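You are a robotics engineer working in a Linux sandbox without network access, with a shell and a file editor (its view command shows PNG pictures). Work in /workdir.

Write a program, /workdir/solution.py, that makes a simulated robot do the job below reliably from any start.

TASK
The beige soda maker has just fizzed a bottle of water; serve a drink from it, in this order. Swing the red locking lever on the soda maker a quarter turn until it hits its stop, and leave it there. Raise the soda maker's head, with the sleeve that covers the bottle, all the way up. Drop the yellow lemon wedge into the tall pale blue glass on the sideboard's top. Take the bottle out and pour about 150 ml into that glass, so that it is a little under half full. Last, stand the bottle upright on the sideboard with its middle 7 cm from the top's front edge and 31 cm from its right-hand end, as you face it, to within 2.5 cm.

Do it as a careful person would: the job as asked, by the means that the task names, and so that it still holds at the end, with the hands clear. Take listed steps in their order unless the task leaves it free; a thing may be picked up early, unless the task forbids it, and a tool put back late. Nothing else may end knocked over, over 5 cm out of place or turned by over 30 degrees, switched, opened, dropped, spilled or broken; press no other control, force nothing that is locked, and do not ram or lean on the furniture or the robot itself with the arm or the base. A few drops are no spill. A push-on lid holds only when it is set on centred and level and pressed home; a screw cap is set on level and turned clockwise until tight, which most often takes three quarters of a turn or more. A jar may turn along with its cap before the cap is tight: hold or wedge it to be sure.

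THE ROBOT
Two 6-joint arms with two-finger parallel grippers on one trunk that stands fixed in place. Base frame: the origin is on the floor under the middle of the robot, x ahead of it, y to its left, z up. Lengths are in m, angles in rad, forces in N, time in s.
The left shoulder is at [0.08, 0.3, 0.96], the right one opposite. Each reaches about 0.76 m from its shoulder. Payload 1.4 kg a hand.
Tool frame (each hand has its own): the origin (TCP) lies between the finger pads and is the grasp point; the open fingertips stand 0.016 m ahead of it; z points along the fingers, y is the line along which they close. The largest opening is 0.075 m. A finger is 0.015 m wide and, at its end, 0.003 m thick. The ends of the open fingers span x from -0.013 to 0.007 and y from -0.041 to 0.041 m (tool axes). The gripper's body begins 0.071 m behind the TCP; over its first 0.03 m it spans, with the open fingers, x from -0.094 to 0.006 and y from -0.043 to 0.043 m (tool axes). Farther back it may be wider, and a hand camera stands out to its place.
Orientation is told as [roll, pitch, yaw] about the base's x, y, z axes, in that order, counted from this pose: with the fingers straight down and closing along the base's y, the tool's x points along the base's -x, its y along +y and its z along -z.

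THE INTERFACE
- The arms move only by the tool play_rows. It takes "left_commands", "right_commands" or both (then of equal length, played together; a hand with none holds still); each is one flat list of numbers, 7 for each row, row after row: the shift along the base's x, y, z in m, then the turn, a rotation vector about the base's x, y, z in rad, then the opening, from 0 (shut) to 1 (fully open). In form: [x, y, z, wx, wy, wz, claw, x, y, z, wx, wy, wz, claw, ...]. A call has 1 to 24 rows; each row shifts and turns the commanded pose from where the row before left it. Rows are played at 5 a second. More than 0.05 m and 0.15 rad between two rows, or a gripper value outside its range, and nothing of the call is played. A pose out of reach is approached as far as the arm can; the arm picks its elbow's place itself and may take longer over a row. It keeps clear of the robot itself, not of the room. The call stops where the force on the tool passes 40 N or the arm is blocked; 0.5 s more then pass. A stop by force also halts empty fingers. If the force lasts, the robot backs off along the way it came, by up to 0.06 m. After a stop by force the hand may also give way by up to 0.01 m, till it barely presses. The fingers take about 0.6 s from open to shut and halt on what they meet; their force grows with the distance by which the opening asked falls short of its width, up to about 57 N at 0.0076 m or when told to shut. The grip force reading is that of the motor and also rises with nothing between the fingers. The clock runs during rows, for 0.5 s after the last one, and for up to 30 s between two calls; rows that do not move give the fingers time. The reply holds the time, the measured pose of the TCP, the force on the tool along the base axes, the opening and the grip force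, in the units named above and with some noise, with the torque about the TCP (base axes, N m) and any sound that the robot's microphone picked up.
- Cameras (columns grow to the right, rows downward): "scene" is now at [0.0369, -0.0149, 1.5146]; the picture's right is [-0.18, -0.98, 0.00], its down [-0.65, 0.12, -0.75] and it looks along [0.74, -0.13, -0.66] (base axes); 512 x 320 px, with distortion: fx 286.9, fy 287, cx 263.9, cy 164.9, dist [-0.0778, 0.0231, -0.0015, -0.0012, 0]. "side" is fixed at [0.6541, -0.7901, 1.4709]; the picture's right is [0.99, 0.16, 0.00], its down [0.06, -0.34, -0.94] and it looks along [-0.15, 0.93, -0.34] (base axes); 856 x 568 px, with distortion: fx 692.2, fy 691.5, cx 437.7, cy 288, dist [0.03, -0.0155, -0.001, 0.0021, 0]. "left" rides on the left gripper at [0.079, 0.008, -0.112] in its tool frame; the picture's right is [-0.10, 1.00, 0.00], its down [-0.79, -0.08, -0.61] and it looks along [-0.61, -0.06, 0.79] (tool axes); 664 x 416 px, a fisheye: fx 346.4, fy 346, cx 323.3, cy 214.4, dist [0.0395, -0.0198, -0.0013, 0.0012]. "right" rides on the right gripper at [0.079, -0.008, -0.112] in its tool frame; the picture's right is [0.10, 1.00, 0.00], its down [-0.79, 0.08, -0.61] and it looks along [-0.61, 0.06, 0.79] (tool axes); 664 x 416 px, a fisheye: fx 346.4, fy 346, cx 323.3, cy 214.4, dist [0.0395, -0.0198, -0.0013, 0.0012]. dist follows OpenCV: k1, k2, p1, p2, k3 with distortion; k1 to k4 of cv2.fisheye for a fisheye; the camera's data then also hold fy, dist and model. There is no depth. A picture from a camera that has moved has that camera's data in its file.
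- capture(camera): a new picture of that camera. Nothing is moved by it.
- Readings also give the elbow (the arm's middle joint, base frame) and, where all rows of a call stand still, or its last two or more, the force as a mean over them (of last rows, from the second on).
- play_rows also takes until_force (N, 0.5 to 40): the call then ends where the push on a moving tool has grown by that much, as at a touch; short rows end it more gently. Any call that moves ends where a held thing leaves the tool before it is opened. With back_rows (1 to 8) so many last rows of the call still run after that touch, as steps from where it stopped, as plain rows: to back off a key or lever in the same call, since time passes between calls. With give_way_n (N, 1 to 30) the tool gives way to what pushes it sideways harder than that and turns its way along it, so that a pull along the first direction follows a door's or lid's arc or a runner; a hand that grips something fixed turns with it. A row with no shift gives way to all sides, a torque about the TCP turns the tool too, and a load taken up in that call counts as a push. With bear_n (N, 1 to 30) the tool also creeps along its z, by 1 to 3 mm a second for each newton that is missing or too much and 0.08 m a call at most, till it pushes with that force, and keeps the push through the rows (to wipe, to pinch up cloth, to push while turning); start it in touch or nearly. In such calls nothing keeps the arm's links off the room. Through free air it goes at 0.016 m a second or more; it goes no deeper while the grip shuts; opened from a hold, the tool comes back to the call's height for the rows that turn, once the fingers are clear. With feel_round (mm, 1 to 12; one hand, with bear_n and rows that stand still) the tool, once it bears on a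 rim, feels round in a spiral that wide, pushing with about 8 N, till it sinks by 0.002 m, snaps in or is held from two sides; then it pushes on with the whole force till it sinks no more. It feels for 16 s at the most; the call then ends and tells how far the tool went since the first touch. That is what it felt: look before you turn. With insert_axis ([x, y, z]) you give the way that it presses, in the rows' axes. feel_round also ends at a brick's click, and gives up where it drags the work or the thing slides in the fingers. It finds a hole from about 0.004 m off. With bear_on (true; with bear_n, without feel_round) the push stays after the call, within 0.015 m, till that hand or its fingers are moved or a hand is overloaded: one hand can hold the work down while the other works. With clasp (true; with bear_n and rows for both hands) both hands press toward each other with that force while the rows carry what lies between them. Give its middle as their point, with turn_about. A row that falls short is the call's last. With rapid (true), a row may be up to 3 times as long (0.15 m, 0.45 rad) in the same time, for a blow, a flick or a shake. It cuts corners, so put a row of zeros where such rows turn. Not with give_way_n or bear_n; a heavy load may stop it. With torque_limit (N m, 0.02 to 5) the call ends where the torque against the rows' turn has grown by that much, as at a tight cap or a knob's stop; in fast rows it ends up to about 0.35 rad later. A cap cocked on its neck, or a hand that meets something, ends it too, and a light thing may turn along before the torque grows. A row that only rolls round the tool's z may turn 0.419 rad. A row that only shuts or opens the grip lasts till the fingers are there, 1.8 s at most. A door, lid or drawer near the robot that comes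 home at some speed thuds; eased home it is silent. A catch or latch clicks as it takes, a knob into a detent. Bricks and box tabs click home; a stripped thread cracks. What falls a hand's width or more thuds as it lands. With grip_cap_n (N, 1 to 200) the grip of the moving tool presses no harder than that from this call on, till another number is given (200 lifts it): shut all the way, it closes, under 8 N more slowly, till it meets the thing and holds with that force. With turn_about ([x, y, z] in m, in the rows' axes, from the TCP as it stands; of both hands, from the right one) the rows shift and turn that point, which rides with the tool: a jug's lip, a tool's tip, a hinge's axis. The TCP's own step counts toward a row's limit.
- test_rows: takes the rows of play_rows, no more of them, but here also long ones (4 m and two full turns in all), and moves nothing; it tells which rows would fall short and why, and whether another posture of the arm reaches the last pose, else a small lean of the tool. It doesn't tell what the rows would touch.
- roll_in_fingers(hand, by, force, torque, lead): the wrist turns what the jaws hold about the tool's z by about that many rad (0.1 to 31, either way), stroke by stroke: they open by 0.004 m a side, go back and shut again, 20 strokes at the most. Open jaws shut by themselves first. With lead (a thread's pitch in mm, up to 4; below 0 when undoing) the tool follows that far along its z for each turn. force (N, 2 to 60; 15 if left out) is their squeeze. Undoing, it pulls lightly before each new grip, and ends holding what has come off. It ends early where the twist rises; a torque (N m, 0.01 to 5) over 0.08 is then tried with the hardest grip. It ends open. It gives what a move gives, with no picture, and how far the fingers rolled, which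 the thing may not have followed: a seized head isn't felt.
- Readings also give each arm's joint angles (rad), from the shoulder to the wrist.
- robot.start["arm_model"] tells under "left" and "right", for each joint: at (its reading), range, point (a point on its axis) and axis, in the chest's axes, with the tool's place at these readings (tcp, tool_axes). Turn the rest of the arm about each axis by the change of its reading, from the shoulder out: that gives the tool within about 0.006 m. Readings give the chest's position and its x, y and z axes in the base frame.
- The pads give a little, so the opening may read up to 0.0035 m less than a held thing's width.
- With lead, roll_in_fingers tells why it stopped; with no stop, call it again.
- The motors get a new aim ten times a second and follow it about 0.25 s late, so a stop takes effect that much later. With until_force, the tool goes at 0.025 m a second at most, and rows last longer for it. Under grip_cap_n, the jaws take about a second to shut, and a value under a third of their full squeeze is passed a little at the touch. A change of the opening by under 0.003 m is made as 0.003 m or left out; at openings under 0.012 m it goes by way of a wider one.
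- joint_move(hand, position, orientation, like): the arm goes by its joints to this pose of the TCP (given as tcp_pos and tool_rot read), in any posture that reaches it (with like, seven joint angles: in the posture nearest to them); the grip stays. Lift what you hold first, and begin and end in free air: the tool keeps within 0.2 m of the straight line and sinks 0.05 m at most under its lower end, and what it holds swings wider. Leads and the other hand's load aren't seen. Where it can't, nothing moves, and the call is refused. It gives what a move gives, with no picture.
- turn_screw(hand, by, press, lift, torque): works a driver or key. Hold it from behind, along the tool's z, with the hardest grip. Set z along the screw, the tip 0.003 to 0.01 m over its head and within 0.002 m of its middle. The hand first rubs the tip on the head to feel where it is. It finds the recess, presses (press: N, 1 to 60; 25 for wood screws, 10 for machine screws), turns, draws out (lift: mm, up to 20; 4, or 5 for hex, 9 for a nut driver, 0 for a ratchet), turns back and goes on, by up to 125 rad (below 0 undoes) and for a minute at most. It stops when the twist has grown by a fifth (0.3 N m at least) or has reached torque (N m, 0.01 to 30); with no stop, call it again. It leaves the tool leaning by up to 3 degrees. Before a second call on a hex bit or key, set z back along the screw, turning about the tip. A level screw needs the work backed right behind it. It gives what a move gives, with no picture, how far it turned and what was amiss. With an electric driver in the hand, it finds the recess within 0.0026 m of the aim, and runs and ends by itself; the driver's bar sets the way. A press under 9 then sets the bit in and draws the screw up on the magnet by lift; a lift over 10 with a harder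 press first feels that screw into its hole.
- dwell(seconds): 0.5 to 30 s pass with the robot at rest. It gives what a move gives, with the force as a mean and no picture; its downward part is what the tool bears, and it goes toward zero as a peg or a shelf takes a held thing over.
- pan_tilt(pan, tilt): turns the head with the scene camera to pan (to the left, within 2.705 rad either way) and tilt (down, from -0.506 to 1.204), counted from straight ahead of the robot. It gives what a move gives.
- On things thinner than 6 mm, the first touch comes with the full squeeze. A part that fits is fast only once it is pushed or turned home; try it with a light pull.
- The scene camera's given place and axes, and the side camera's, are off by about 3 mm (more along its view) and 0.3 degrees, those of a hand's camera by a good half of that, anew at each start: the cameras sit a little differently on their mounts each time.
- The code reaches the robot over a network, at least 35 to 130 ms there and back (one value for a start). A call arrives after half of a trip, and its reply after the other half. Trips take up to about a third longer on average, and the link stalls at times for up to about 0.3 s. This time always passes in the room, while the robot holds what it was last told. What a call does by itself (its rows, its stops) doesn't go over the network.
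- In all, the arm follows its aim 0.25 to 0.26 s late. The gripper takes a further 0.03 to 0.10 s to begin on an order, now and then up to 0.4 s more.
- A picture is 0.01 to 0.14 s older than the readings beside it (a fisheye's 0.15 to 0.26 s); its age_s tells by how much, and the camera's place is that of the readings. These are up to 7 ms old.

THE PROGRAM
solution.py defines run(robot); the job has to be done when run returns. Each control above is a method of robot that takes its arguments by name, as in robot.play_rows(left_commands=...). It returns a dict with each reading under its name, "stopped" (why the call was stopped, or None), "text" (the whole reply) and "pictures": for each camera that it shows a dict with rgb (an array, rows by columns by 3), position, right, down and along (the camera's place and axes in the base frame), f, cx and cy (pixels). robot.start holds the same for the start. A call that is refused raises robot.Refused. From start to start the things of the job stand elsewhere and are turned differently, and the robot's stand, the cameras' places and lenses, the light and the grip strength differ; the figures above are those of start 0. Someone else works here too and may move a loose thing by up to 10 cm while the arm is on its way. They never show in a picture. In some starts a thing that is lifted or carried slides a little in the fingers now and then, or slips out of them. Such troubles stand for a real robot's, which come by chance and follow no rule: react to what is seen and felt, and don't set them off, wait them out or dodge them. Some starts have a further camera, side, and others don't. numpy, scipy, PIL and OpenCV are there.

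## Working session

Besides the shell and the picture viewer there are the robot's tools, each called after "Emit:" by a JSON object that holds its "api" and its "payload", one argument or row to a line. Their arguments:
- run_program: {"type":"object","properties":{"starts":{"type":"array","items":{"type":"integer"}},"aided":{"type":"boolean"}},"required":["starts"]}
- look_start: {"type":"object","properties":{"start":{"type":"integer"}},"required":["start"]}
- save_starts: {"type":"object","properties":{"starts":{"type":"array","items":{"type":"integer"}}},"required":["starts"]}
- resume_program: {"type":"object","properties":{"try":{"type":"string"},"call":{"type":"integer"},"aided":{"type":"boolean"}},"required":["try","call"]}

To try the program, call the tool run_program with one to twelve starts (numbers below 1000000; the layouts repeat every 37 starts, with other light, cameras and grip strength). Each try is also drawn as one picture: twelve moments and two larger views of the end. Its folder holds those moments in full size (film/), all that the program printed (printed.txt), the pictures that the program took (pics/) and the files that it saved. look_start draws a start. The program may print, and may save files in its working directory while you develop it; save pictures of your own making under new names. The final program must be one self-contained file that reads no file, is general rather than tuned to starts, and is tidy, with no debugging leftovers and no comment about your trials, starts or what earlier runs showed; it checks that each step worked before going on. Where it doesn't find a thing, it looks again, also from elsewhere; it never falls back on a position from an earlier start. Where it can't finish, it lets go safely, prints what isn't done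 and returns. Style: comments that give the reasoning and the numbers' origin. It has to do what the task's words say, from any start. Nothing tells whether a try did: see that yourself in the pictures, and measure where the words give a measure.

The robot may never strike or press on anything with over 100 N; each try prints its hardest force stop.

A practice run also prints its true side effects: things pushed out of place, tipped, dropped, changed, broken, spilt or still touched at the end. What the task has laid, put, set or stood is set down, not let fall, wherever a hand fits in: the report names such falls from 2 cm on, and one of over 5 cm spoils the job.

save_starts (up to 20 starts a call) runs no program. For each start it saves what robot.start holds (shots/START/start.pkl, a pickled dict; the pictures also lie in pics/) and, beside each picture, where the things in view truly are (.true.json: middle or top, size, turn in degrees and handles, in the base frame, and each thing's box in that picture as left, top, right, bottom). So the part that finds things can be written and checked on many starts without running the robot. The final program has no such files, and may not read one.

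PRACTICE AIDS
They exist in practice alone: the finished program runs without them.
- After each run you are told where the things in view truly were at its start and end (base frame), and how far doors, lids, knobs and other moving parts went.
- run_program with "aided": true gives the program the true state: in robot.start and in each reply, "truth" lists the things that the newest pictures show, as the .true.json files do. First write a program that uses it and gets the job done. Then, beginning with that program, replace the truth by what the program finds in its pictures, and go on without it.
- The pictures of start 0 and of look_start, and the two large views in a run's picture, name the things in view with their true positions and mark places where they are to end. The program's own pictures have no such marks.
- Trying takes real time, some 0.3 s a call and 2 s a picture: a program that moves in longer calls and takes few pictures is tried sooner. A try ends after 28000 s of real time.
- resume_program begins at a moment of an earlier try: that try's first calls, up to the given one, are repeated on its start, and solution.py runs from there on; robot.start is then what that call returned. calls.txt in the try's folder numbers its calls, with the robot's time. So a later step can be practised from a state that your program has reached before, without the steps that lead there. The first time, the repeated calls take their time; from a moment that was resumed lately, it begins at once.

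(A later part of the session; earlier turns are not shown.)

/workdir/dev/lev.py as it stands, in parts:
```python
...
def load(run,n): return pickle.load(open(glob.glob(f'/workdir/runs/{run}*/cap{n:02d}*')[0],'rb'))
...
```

```bash
cd /workdir/dev; cat > /tmp/sumf.py <<'E'
import pickle,sys
for pat in sys.argv[1:]:
    print('==',pat)
    for i in range(37):
        _,log=pickle.load(open(f'/tmp/track{i}.pkl','rb'))
        print('%2d'%i,' || '.join(l.strip()[len(pat)+1:] for l in log if l.strip().startswith(pat)))
E
python3 /tmp/sumf.py plan_lever plan_squeeze plan_lift
```

```text
== plan_lever
 0 r c0.93 room 7 spare 8 az 19 pitch 25 wyaw -8 roll 86 gap 0.075 force=2.381 end 90
 1 r c0.15 room 10 spare 72 az 24 pitch -0 wyaw -1 roll -0 gap 0.000 force=2.381 end 90
 2 l c0.87 room 9 spare 28 az 11 pitch 12 wyaw 39 roll -35 gap 0.000 force=2.381 end 62 || l c0.42 room 8 spare 37 az -19 pitch -0 wyaw 3 roll 0 gap 0.075 force=4.167 end 90
 3 l c0.89 room 9 spare 27 az 11 pitch 12 wyaw 39 roll -35 gap 0.000 force=2.381 end 62 || l c0.43 room 8 spare 36 az -19 pitch -0 wyaw 3 roll 0 gap 0.075 force=4.167 end 90
 4 r c0.28 room 9 spare 31 az 22 pitch 12 wyaw 5 roll 46 gap 0.000 force=2.381 end 90
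 5 r c0.34 room 9 spare 28 az 25 pitch 25 wyaw 4 roll 47 gap 0.000 force=2.381 end 90
 6 r c0.39 room 9 spare 24 az 27 pitch 25 wyaw 1 roll 1 gap 0.000 force=2.381 end 90
 7 r c0.15 room 10 spare 80 az 21 pitch -0 wyaw -1 roll -0 gap 0.000 force=2.381 end 90
 8 r c0.15 room 10 spare 49 az 20 pitch -0 wyaw -7 roll -90 gap 0.000 force=2.381 end 90
 9 l c0.87 room 9 spare 28 az 11 pitch 12 wyaw 39 roll -35 gap 0.000 force=2.381 end 62 || l c0.43 room 8 spare 36 az -19 pitch -0 wyaw 3 roll 0 gap 0.075 force=4.167 end 90
10 r c0.15 room 10 spare 49 az 2 pitch -0 wyaw 5 roll 90 gap 0.000 force=2.381 end 90
11 NONE || NONE || NONE || NONE || NONE
12 r c0.15 room 10 spare 49 az 18 pitch -0 wyaw -6 roll -90 gap 0.000 force=2.381 end 90
13 l c1.52 room 3 spare 17 az -15 pitch 25 wyaw 7 roll 93 gap 0.075 force=2.381 end 62 || l c0.68 room 5 spare 24 az 15 pitch -0 wyaw 34 roll -90 gap 0.000 force=4.167 end 90
14 r c0.49 room 8 spare 21 az 24 pitch 25 wyaw 14 roll 7 gap 0.000 force=2.381 end 90
15 r c0.43 room 9 spare 21 az 27 pitch 25 wyaw 1 roll 1 gap 0.000 force=2.381 end 90
16 r c0.30 room 9 spare 28 az 23 pitch 12 wyaw 4 roll 46 gap 0.000 force=2.381 end 90
17 r c0.22 room 10 spare 30 az 19 pitch -0 wyaw 6 roll 90 gap 0.000 force=2.381 end 90
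18 l c0.83 room 9 spare 31 az 12 pitch 12 wyaw 39 roll -35 gap 0.000 force=2.381 end 62 || l c0.40 room 9 spare 39 az -18 pitch -0 wyaw 3 roll 0 gap 0.075 force=4.167 end 90
19 r c0.77 room 9 spare 7 az 29 pitch 25 wyaw 1 roll 1 gap 0.000 force=2.381 end 90
20 r c0.16 room 10 spare 49 az -27 pitch -0 wyaw 8 roll 90 gap 0.000 force=2.381 end 90
21 r c0.15 room 10 spare 49 az 20 pitch -0 wyaw -7 roll -90 gap 0.000 force=2.381 end 90
22 r c0.28 room 9 spare 35 az 21 pitch 12 wyaw 5 roll 46 gap 0.000 force=2.381 end 90
23 r c0.29 room 9 spare 29 az 23 pitch 12 wyaw 4 roll 46 gap 0.000 force=2.381 end 90
24 r c0.15 room 10 spare 76 az 25 pitch -0 wyaw -1 roll -0 gap 0.000 force=2.381 end 90
25 r c0.15 room 10 spare 86 az 8 pitch -0 wyaw 0 roll 0 gap 0.000 force=2.381 end 90
26 l c0.84 room 9 spare 30 az 12 pitch 12 wyaw 39 roll -35 gap 0.000 force=2.381 end 62 || l c0.41 room 8 spare 38 az -18 pitch -0 wyaw 3 roll 0 gap 0.075 force=4.167 end 90
27 l c1.53 room 3 spare 16 az -15 pitch 25 wyaw 7 roll 93 gap 0.075 force=2.381 end 62 || l c0.68 room 5 spare 23 az 15 pitch -0 wyaw 34 roll -90 gap 0.000 force=4.167 end 90
28 r c0.51 room 9 spare 16 az 28 pitch 25 wyaw 1 roll 1 gap 0.000 force=2.381 end 90
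29 r c0.41 room 9 spare 22 az 27 pitch 25 wyaw 1 roll 1 gap 0.000 force=2.381 end 90
30 r c0.24 room 10 spare 27 az 20 pitch -0 wyaw 6 roll 90 gap 0.000 force=2.381 end 90
31 r c0.60 room 9 spare 12 az 28 pitch 25 wyaw 1 roll 1 gap 0.000 force=2.381 end 90
32 r c0.35 room 9 spare 27 az 25 pitch 25 wyaw 4 roll 47 gap 0.000 force=2.381 end 90
33 r c0.15 room 10 spare 49 az 20 pitch -0 wyaw -7 roll -90 gap 0.000 force=2.381 end 90
34 r c0.15 room 10 spare 61 az 21 pitch -0 wyaw -1 roll -0 gap 0.000 force=2.381 end 90
35 r c0.15 room 10 spare 49 az 19 pitch -0 wyaw -7 roll -90 gap 0.000 force=2.381 end 90
36 l c0.72 room 3 spare 33 az 14 pitch 12 wyaw 39 roll -35 gap 0.000 force=2.381 end 90
== plan_squeeze
 0 r c0.50 room 7 spare 21 az 50 pitch -0 wyaw 20 roll -90 gap 0.075 margin=0.006
 1 l c0.34 room 7 spare 49 az 5 pitch -0 wyaw 41 roll -90 gap 0.075 margin=0.006
 2 l c0.57 room 6 spare 21 az 20 pitch -0 wyaw 52 roll 90 gap 0.075 margin=0.005
 3 l c0.60 room 6 spare 19 az 20 pitch -0 wyaw 52 roll 90 gap 0.075 margin=0.005
 4 r c0.34 room 7 spare 49 az 50 pitch -0 wyaw 29 roll -90 gap 0.075 margin=0.006
 5 r c0.34 room 7 spare 48 az 50 pitch -0 wyaw 26 roll -90 gap 0.075 margin=0.006
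 6 r c0.36 room 7 spare 39 az 50 pitch -0 wyaw 23 roll -90 gap 0.075 margin=0.006
 7 l c0.34 room 7 spare 49 az 5 pitch -0 wyaw 44 roll -90 gap 0.075 margin=0.006
 8 r c0.34 room 7 spare 49 az 5 pitch -0 wyaw -28 roll -90 gap 0.075 margin=0.006
 9 l c0.58 room 6 spare 21 az 20 pitch -0 wyaw 52 roll 90 gap 0.075 margin=0.005
10 r c0.34 room 7 spare 49 az 5 pitch -0 wyaw -5 roll -90 gap 0.075 margin=0.006
11 
12 r c0.34 room 7 spare 49 az 5 pitch -0 wyaw -25 roll -90 gap 0.075 margin=0.006
13 l c0.91 room 4 spare 31 az 0 pitch -0 wyaw 24 roll 100 gap 0.075 margin=0.003
14 r c0.37 room 7 spare 38 az 50 pitch -0 wyaw 40 roll -90 gap 0.075 margin=0.006
15 r c0.37 room 7 spare 36 az 50 pitch -0 wyaw 23 roll -90 gap 0.075 margin=0.006
16 r c0.34 room 7 spare 49 az 50 pitch -0 wyaw 28 roll -90 gap 0.075 margin=0.006
17 r c0.34 room 7 spare 49 az 50 pitch -0 wyaw 34 roll -90 gap 0.075 margin=0.006
18 l c0.51 room 6 spare 26 az 20 pitch -0 wyaw 51 roll 90 gap 0.075 margin=0.005
19 r c0.48 room 7 spare 22 az 50 pitch -0 wyaw 20 roll -90 gap 0.075 margin=0.006
20 r c0.34 room 7 spare 49 az 5 pitch -0 wyaw 36 roll -90 gap 0.075 margin=0.006
21 r c0.34 room 7 spare 49 az 5 pitch -0 wyaw -28 roll -90 gap 0.075 margin=0.006
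22 r c0.34 room 7 spare 49 az 50 pitch -0 wyaw 31 roll -90 gap 0.075 margin=0.006
23 r c0.34 room 7 spare 49 az 50 pitch -0 wyaw 29 roll -90 gap 0.075 margin=0.006
24 l c0.34 room 7 spare 49 az 5 pitch -0 wyaw 41 roll -90 gap 0.075 margin=0.006
25 r c0.34 room 7 spare 49 az 5 pitch -0 wyaw -14 roll -90 gap 0.075 margin=0.006
26 l c0.53 room 6 spare 25 az 20 pitch -0 wyaw 51 roll 90 gap 0.075 margin=0.005
27 l c0.91 room 4 spare 31 az 0 pitch -0 wyaw 24 roll 100 gap 0.075 margin=0.003
28 r c0.40 room 7 spare 31 az 50 pitch -0 wyaw 22 roll -90 gap 0.075 margin=0.006
29 r c0.37 room 7 spare 38 az 50 pitch -0 wyaw 23 roll -90 gap 0.075 margin=0.006
30 r c0.34 room 7 spare 49 az 50 pitch -0 wyaw 33 roll -90 gap 0.075 margin=0.006
31 r c0.43 room 7 spare 27 az 50 pitch -0 wyaw 21 roll -90 gap 0.075 margin=0.006
32 r c0.34 room 7 spare 47 az 50 pitch -0 wyaw 25 roll -90 gap 0.075 margin=0.006
33 r c0.34 room 7 spare 49 az 5 pitch -0 wyaw -28 roll -90 gap 0.075 margin=0.006
34 l c0.34 room 7 spare 49 az 5 pitch -0 wyaw 42 roll -90 gap 0.075 margin=0.006
35 r c0.34 room 7 spare 49 az 5 pitch -0 wyaw -27 roll -90 gap 0.075 margin=0.006
36 l c0.45 room 6 spare 36 az 20 pitch -0 wyaw 49 roll 90 gap 0.075 margin=0.005
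== plan_lift
 0 l c0.14 room 6 spare 49 az 0 pitch -0 wyaw 31 roll 90 gap 0.075
 1 l c0.14 room 6 spare 49 az -45 pitch -0 wyaw -26 roll 90 gap 0.075
 2 l c0.14 room 6 spare 49 az 0 pitch -0 wyaw 18 roll -90 gap 0.075
 3 l c0.14 room 6 spare 49 az 0 pitch -0 wyaw 19 roll -90 gap 0.075
 4 l c0.15 room 6 spare 43 az 0 pitch -0 wyaw 33 roll -90 gap 0.075
 5 l c0.14 room 6 spare 49 az 0 pitch -0 wyaw 29 roll -90 gap 0.075
 6 l c0.14 room 6 spare 49 az 0 pitch -0 wyaw 26 roll -90 gap 0.075
 7 l c0.14 room 6 spare 49 az -45 pitch -0 wyaw -21 roll 90 gap 0.075
 8 l c0.18 room 6 spare 56 az -45 pitch 10 wyaw -23 roll 86 gap 0.075
 9 l c0.14 room 6 spare 49 az 0 pitch -0 wyaw 19 roll -90 gap 0.075
10 r c0.25 room 6 spare 41 az -25 pitch 10 wyaw -47 roll 79 gap 0.075
11 
12 l c0.20 room 6 spare 42 az -45 pitch 10 wyaw -22 roll 86 gap 0.075
13 l c0.14 room 6 spare 49 az 0 pitch -0 wyaw 12 roll -90 gap 0.075
14 r c0.18 room 6 spare 57 az 0 pitch 10 wyaw -25 roll 85 gap 0.075
15 l c0.14 room 6 spare 49 az 0 pitch -0 wyaw 26 roll -90 gap 0.075
16 l c0.14 room 6 spare 45 az 0 pitch -0 wyaw 33 roll -90 gap 0.075
17 r c0.15 room 6 spare 47 az 10 pitch -0 wyaw -20 roll 90 gap 0.075
18 l c0.14 room 6 spare 49 az 0 pitch -0 wyaw 17 roll -90 gap 0.075
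19 l c0.14 room 6 spare 49 az 0 pitch -0 wyaw 21 roll -90 gap 0.075
20 r c0.14 room 6 spare 49 az -45 pitch -0 wyaw -36 roll 90 gap 0.075
21 l c0.18 room 6 spare 56 az -45 pitch 10 wyaw -23 roll 86 gap 0.075
22 l c0.16 room 6 spare 44 az -10 pitch -0 wyaw 21 roll -90 gap 0.075
23 l c0.14 room 6 spare 44 az 0 pitch -0 wyaw 33 roll -90 gap 0.075
24 l c0.14 room 6 spare 49 az -45 pitch -0 wyaw -26 roll 90 gap 0.075
25 r c0.23 room 6 spare 54 az -25 pitch 10 wyaw -57 roll 74 gap 0.075
26 l c0.14 room 6 spare 49 az 0 pitch -0 wyaw 17 roll -90 gap 0.075
27 l c0.14 room 6 spare 49 az 0 pitch -0 wyaw 12 roll -90 gap 0.075
28 l c0.14 room 6 spare 49 az 0 pitch -0 wyaw 24 roll -90 gap 0.075
29 l c0.14 room 6 spare 49 az 0 pitch -0 wyaw 26 roll -90 gap 0.075
30 r c0.16 room 6 spare 44 az 10 pitch -0 wyaw -21 roll 90 gap 0.075
31 l c0.14 room 6 spare 49 az 0 pitch -0 wyaw 23 roll -90 gap 0.075
32 l c0.14 room 6 spare 49 az 0 pitch -0 wyaw 29 roll -90 gap 0.075
33 l c0.18 room 6 spare 56 az -45 pitch 10 wyaw -23 roll 86 gap 0.075
34 l c0.15 room 6 spare 40 az -45 pitch -0 wyaw -24 roll 90 gap 0.075
35 l c0.18 room 6 spare 56 az -45 pitch 10 wyaw -22 roll 86 gap 0.075
36 l c0.14 room 6 spare 49 az 0 pitch -0 wyaw 14 roll -90 gap 0.075
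```

```bash
cd /workdir/dev; python3 /tmp/sumf.py plan_pick plan_drop plan_take plan_pour plan_stand plan_pass_on | sed 's/ gap 0.0[0-9]*//g' | cut -c1-200
```

```text
== plan_pick
 0 l c0.38 room 39 spare 107 az 5 pitch -55 wyaw 13 roll -19 width=0.014
 1 l c0.30 room 33 spare 28 az 7 pitch -55 wyaw 6 roll -23 width=0.014
 2 l c0.13 room 39 spare 108 az 19 pitch -55 wyaw 7 roll -10 width=0.014
 3 l c0.13 room 39 spare 110 az 23 pitch -55 wyaw 7 roll -10 width=0.014
 4 l c0.15 room 39 spare 112 az -8 pitch -55 wyaw 7 roll -10 width=0.014
 5 l c0.37 room 22 spare 62 az -74 pitch -55 wyaw -28 roll 65 width=0.014
 6 r c0.38 room 20 spare 34 az 53 pitch -30 wyaw -0 roll 0 width=0.014
 7 l c0.17 room 39 spare 43 az -3 pitch -55 wyaw 6 roll -9 width=0.014
 8 l c1.04 room 17 spare 17 az -23 pitch -42 wyaw -7 roll 36 width=0.014
 9 l c0.34 room 38 spare 40 az 11 pitch -85 wyaw -1 roll -84 width=0.014
10 l c0.83 room 20 spare 13 az -39 pitch -30 wyaw -21 roll 13 width=0.014
11 
12 l c0.72 room 23 spare 28 az -59 pitch -30 wyaw -49 roll 56 width=0.014
13 l c0.27 room 38 spare 77 az 55 pitch -55 wyaw 28 roll -65 width=0.014
14 r c0.23 room 30 spare 71 az 8 pitch -42 wyaw -18 roll 17 width=0.014
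15 l c0.34 room 39 spare 94 az 17 pitch -55 wyaw 19 roll -29 width=0.014
16 l c0.42 room 33 spare 104 az -29 pitch -55 wyaw -12 roll 33 width=0.014
17 r c1.05 room 12 spare 27 az 5 pitch -30 wyaw -40 roll 44 width=0.014
18 l c0.15 room 39 spare 104 az 2 pitch -55 wyaw 13 roll -19 width=0.014
19 l c0.47 room 30 spare 63 az -27 pitch -70 wyaw -6 roll 76 width=0.014
20 r c0.35 room 22 spare 38 az -34 pitch -55 wyaw -18 roll 43 width=0.014
21 l c0.84 room 17 spare 19 az -23 pitch -42 wyaw -7 roll 36 width=0.014
22 l c0.20 room 30 spare 113 az 6 pitch -42 wyaw 9 roll -8 width=0.014
23 l c0.62 room 14 spare 55 az 11 pitch -55 wyaw 19 roll -29 width=0.014
24 l c0.39 room 31 spare 43 az 38 pitch -70 wyaw 15 roll -79 width=0.014
25 l c0.56 room 29 spare 19 az -7 pitch -55 wyaw 5 roll -37 width=0.014
26 l c0.77 room 28 spare 66 az 55 pitch -55 wyaw 28 roll -80 width=0.014
27 l c0.33 room 40 spare 53 az -62 pitch -70 wyaw -15 roll 79 width=0.014
28 l c1.27 room 13 spare 101 az -7 pitch -30 wyaw 10 roll -21 width=0.044
29 l c0.19 room 39 spare 90 az -37 pitch -55 wyaw -24 roll 40 width=0.014
30 l c0.35 room 35 spare 61 az 27 pitch -70 wyaw 13 roll -68 width=0.014
31 l c0.17 room 39 spare 98 az 11 pitch -55 wyaw 19 roll -29 width=0.014
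32 r c0.24 room 30 spare 47 az 33 pitch -42 wyaw -9 roll 8 width=0.014
33 l c0.94 room 17 spare 14 az -23 pitch -42 wyaw -7 roll 36 width=0.014
34 l c0.74 room 17 spare 28 az -23 pitch -42 wyaw -7 roll 36 width=0.014
35 l c0.33 room 38 spare 39 az -63 pitch -55 wyaw -28 roll 65 width=0.014
36 l c0.33 room 25 spare 74 az -42 pitch -55 wyaw -28 roll 65 width=0.014
== plan_drop
 0 l c0.31 room 13 spare 37 az -30 pitch 10 wyaw -0 roll 0
 1 l c0.29 room 10 spare 85 az -32 pitch -20 wyaw -0 roll 0
 2 l c0.29 room 13 spare 42 az -36 pitch 10 wyaw -0 roll 0
 3 l c0.28 room 13 spare 45 az -40 pitch 10 wyaw -0 roll -0
 4 l c0.27 room 13 spare 58 az -37 pitch 10 wyaw 0 roll 0
 5 l c0.28 room 12 spare 49 az -40 pitch 10 wyaw -0 roll -0
 6 r c0.29 room 18 spare 54 az 18 pitch 10 wyaw 0 roll -0
 7 l c0.27 room 13 spare 56 az -47 pitch 10 wyaw -0 roll -0
 8 l c0.27 room 15 spare 60 az -39 pitch 10 wyaw -0 roll -0
 9 l c0.21 room 10 spare 93 az -31 pitch -10 wyaw 0 roll -0
10 l c0.29 room 18 spare 58 az -58 pitch 10 wyaw -0 roll 0
11 
12 l c0.29 room 18 spare 66 az -42 pitch 10 wyaw -0 roll -0
13 l c0.29 room 10 spare 127 az -35 pitch -20 wyaw 0 roll 0
14 r c0.29 room 16 spare 46 az 10 pitch 10 wyaw 0 roll 0
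15 l c0.27 room 13 spare 53 az -35 pitch 10 wyaw -0 roll -0
16 l c0.28 room 12 spare 48 az -39 pitch 10 wyaw 0 roll 0
17 r c0.30 room 17 spare 46 az 8 pitch 10 wyaw -0 roll -0
18 l c0.29 room 13 spare 43 az -44 pitch 10 wyaw -0 roll -0
19 l c0.23 room 10 spare 98 az -37 pitch -10 wyaw -0 roll -0
20 r c0.31 room 10 spare 96 az -35 pitch -20 wyaw 0 roll -0
21 l c0.33 room 10 spare 89 az -37 pitch -20 wyaw 0 roll -0
22 l c0.30 room 16 spare 42 az -41 pitch 10 wyaw -0 roll -0
23 l c0.28 room 13 spare 46 az -41 pitch 10 wyaw 0 roll 0
24 l c0.25 room 10 spare 111 az -35 pitch -20 wyaw 0 roll -0
25 l c0.28 room 10 spare 104 az -61 pitch -20 wyaw -0 roll 0
26 l c0.41 room 12 spare 23 az -30 pitch 10 wyaw 0 roll 0
27 l c0.25 room 10 spare 113 az -35 pitch -20 wyaw 0 roll 0
28 l c0.32 room 20 spare 67 az -35 pitch 10 wyaw -0 roll -0
29 l c0.27 room 13 spare 57 az -39 pitch 10 wyaw -0 roll 0
30 l c0.26 room 10 spare 83 az -48 pitch -10 wyaw -0 roll 0
31 l c0.29 room 10 spare 129 az -42 pitch -20 wyaw -0 roll 0
32 r c0.33 room 10 spare 107 az 4 pitch -20 wyaw -0 roll 0
33 l c0.31 room 15 spare 36 az -45 pitch 10 wyaw -0 roll -0
34 l c0.33 room 10 spare 106 az -42 pitch -20 wyaw 0 roll -0
35 l c0.30 room 10 spare 106 az -44 pitch -20 wyaw 0 roll -0
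36 l c0.30 room 10 spare 123 az -39 pitch -20 wyaw 0 roll 0
== plan_take
 0 r c0.38 room 15 spare 36 az 35 pitch 8 wyaw 0 roll -0
 1 l c0.31 room 15 spare 75 az -35 pitch 8 wyaw -14 roll -2
 2 l c0.23 room 15 spare 72 az -15 pitch 8 wyaw 0 roll 0
 3 l c0.23 room 15 spare 72 az -15 pitch 8 wyaw 0 roll -0
 4 r c0.27 room 14 spare 82 az 28 pitch 8 wyaw -0 roll -0
 5 r c0.22 room 15 spare 68 az 31 pitch 8 wyaw -0 roll -0
 6 r c0.24 room 15 spare 57 az 33 pitch 8 wyaw -0 roll -0
 7 l c0.27 room 15 spare 77 az -28 pitch 8 wyaw -0 roll -0
 8 r c0.43 room 13 spare 82 az 16 pitch 8 wyaw -13 roll -2
 9 l c0.24 room 15 spare 72 az -15 pitch 8 wyaw -0 roll -0
10 r c0.28 room 15 spare 80 az 9 pitch 8 wyaw -0 roll -0
11 
12 r c0.33 room 14 spare 72 az 14 pitch 8 wyaw -13 roll -2
13 l c0.23 room 15 spare 78 az -11 pitch 8 wyaw 0 roll 0
14 r c0.23 room 15 spare 76 az 20 pitch 8 wyaw 0 roll 0
15 r c0.23 room 15 spare 54 az 33 pitch 8 wyaw 0 roll 0
16 r c0.22 room 15 spare 82 az 29 pitch 8 wyaw -0 roll -0
17 r c0.23 room 15 spare 78 az 25 pitch 8 wyaw -0 roll -0
18 l c0.22 room 15 spare 72 az -14 pitch 8 wyaw 0 roll 0
19 l c0.24 room 15 spare 73 az -17 pitch 8 wyaw 0 roll 0
20 r c0.24 room 15 spare 67 az -20 pitch 8 wyaw -0 roll 0
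21 l c0.24 room 15 spare 82 az -27 pitch 8 wyaw -0 roll -0
22 l c0.23 room 15 spare 79 az -26 pitch 8 wyaw 0 roll 0
23 r c0.22 room 15 spare 82 az 29 pitch 8 wyaw 0 roll -0
24 l c0.24 room 15 spare 73 az -25 pitch 8 wyaw -0 roll -0
25 l c0.37 room 15 spare 24 az -36 pitch 8 wyaw 0 roll 0
26 r c0.59 room 15 spare 22 az 37 pitch 8 wyaw -0 roll -0
27 l c0.24 room 15 spare 78 az -11 pitch 8 wyaw 0 roll -0
28 r c0.26 room 15 spare 47 az 34 pitch 8 wyaw 0 roll 0
29 r c0.24 room 15 spare 55 az 33 pitch 8 wyaw -0 roll 0
30 r c0.23 room 15 spare 79 az 26 pitch 8 wyaw -0 roll -0
31 l c0.22 room 15 spare 73 az -18 pitch 8 wyaw 0 roll -0
32 r c0.22 room 15 spare 67 az 31 pitch 8 wyaw 0 roll -0
33 l c0.23 room 15 spare 78 az -27 pitch 8 wyaw -0 roll -0
34 l c0.24 room 15 spare 80 az -26 pitch 8 wyaw 0 roll 0
35 l c0.24 room 15 spare 73 az -27 pitch 8 wyaw -0 roll -0
36 l c0.23 room 15 spare 71 az -12 pitch 8 wyaw 0 roll 0
== plan_pour
 0 r c0.34 room 27 spare 31 az 14 pitch 8 wyaw -20 roll -3 hand=-1
 1 l c0.09 room 38 spare 46 az -7 pitch 8 wyaw 57 roll 13 hand=1
 2 l c0.23 room 38 spare 66 az -31 pitch 8 wyaw 23 roll 3 hand=1
 3 l c0.18 room 38 spare 66 az -45 pitch 8 wyaw -23 roll -3 hand=-1
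 4 r c0.11 room 32 spare 46 az -5 pitch 8 wyaw -50 roll -10 hand=-1
 5 r c0.08 room 38 spare 46 az -3 pitch 8 wyaw -53 roll -11 hand=-1
 6 r c0.19 room 42 spare 43 az 43 pitch 8 wyaw 46 roll 8 hand=1
 7 l c0.25 room 38 spare 53 az -42 pitch 8 wyaw 21 roll 3 hand=1
 8 r c0.23 room 29 spare 56 az -1 pitch 8 wyaw -38 roll -6 hand=-1
 9 l c0.22 room 38 spare 40 az -6 pitch 8 wyaw 46 roll 8 hand=1
10 r c0.14 room 38 spare 33 az -20 pitch 8 wyaw -69 roll -22 hand=-1
11 
12 r c0.10 room 38 spare 46 az -13 pitch 8 wyaw -51 roll -10 hand=-1
13 l c0.08 room 36 spare 46 az -60 pitch 8 wyaw -49 roll -9 hand=-1
14 r c0.14 room 41 spare 46 az 35 pitch 8 wyaw 48 roll 9 hand=1
15 r c0.18 room 28 spare 56 az 2 pitch 8 wyaw -35 roll -6 hand=-1
16 r c0.15 room 26 spare 46 az -12 pitch 8 wyaw -49 roll -9 hand=-1
17 r c0.21 room 42 spare 46 az 33 pitch 8 wyaw 47 roll 9 hand=1
18 l c0.11 room 38 spare 56 az -59 pitch 8 wyaw -36 roll -6 hand=-1
19 l c0.24 room 38 spare 63 az -32 pitch 8 wyaw 21 roll 3 hand=1
20 r c0.19 room 38 spare 46 az -10 pitch 8 wyaw 55 roll 12 hand=1
21 l c0.08 room 38 spare 46 az -62 pitch 8 wyaw -56 roll -12 hand=-1
22 l c0.19 room 40 spare 46 az -16 pitch 8 wyaw 49 roll 9 hand=1
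23 r c0.13 room 28 spare 46 az -13 pitch 8 wyaw -50 roll -10 hand=-1
24 l c0.13 room 29 spare 46 az -60 pitch 8 wyaw -53 roll -11 hand=-1
25 l c0.07 room 38 spare 46 az -86 pitch 8 wyaw -48 roll -9 hand=-1
26 r c0.34 room 25 spare 23 az 3 pitch 8 wyaw -33 roll -5 hand=-1
27 l c0.11 room 31 spare 46 az -60 pitch 8 wyaw -48 roll -9 hand=-1
28 r c0.13 room 28 spare 46 az -6 pitch 8 wyaw -48 roll -9 hand=-1
29 r c0.08 room 38 spare 46 az -5 pitch 8 wyaw -51 roll -10 hand=-1
30 r c0.08 room 38 spare 46 az -12 pitch 8 wyaw -57 roll -13 hand=-1
31 l c0.11 room 30 spare 46 az -67 pitch 8 wyaw -50 roll -10 hand=-1
32 r c0.07 room 38 spare 46 az -21 pitch 8 wyaw -53 roll -11 hand=-1
33 l c0.10 room 32 spare 46 az -70 pitch 8 wyaw -50 roll -10 hand=-1
34 l c0.08 room 38 spare 46 az -67 pitch 8 wyaw -53 roll -11 hand=-1
35 l c0.07 room 38 spare 46 az -69 pitch 8 wyaw -53 roll -11 hand=-1
36 l c0.08 room 36 spare 46 az -64 pitch 8 wyaw -51 roll -10 hand=-1
== plan_stand
 0 r c0.06 room 29 spare 68 az 39 pitch 8 wyaw 0 roll 0
 1 l c0.03 room 43 spare 54 az -16 pitch 8 wyaw 0 roll -0
 2 l c0.03 room 37 spare 60 az -27 pitch 8 wyaw 0 roll -0
 3 l c0.03 room 36 spare 60 az -27 pitch 8 wyaw -0 roll 0
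 4 r c0.06 room 28 spare 68 az 39 pitch 8 wyaw 0 roll 0
 5 r c0.01 room 151 spare 62 az 51 pitch 8 wyaw 0 roll -0
 6 r c0.01 room 43 spare 80 az 46 pitch 8 wyaw 0 roll 0
 7 l c0.03 room 39 spare 60 az -32 pitch 8 wyaw -0 roll 0
 8 r c0.00 room 146 spare 76 az 48 pitch 8 wyaw 0 roll 0
 9 l c0.04 room 34 spare 60 az -27 pitch 8 wyaw -0 roll -0
10 r c0.01 room 70 spare 64 az 28 pitch 8 wyaw 0 roll 0
11 
12 r c0.06 room 30 spare 69 az 34 pitch 8 wyaw -0 roll -0
13 l c0.05 room 31 spare 64 az -24 pitch 8 wyaw 0 roll 0
14 r c0.02 room 41 spare 69 az 32 pitch 8 wyaw -0 roll -0
15 r c0.02 room 38 spare 80 az 45 pitch 8 wyaw -0 roll 0
16 r c0.05 room 30 spare 67 az 39 pitch 8 wyaw 0 roll -0
17 r c0.07 room 27 spare 64 az 35 pitch 8 wyaw 0 roll -0
18 l c0.03 room 39 spare 60 az -27 pitch 8 wyaw 0 roll 0
19 l c0.07 room 28 spare 60 az -27 pitch 8 wyaw 0 roll 0
20 r c0.09 room 133 spare 28 az -3 pitch 8 wyaw -0 roll -0
21 l c0.01 room 89 spare 54 az -16 pitch 8 wyaw 0 roll -0
22 l c0.05 room 32 spare 60 az -27 pitch 8 wyaw -0 roll -0
23 r c0.07 room 27 spare 68 az 39 pitch 8 wyaw 0 roll 0
24 l c0.01 room 89 spare 54 az -16 pitch 8 wyaw 0 roll -0
25 l c0.01 room 133 spare 60 az -32 pitch 8 wyaw -0 roll 0
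26 r c0.02 room 40 spare 67 az 39 pitch 8 wyaw -0 roll 0
27 l c0.01 room 76 spare 60 az -16 pitch 8 wyaw 0 roll 0
28 r c0.02 room 41 spare 64 az 35 pitch 8 wyaw -0 roll -0
29 r c0.03 room 38 spare 63 az 35 pitch 8 wyaw 0 roll 0
30 r c0.02 room 39 spare 68 az 39 pitch 8 wyaw 0 roll 0
31 l c0.07 room 27 spare 62 az -31 pitch 8 wyaw -0 roll -0
32 r c0.02 room 44 spare 61 az 30 pitch 8 wyaw -0 roll -0
33 l c0.01 room 150 spare 54 az -16 pitch 8 wyaw 0 roll -0
34 l c0.01 room 133 spare 54 az -16 pitch 8 wyaw 0 roll -0
35 l c0.01 room 56 spare 62 az -21 pitch 8 wyaw -0 roll -0
36 l c0.06 room 29 spare 60 az -21 pitch 8 wyaw -0 roll -0
== plan_pass_on
 0 
 1 
 2 
 3 
 4 
 5 
 6 
 7 
 8 
 9 
10 
11 
12 
13 
14 
15 
16 
17 
18 
19 
20 
21 
22 
23 
24 
25 
26 
27 
28 
29 
30 
31 
32 
33 
34 
35 
36 
```

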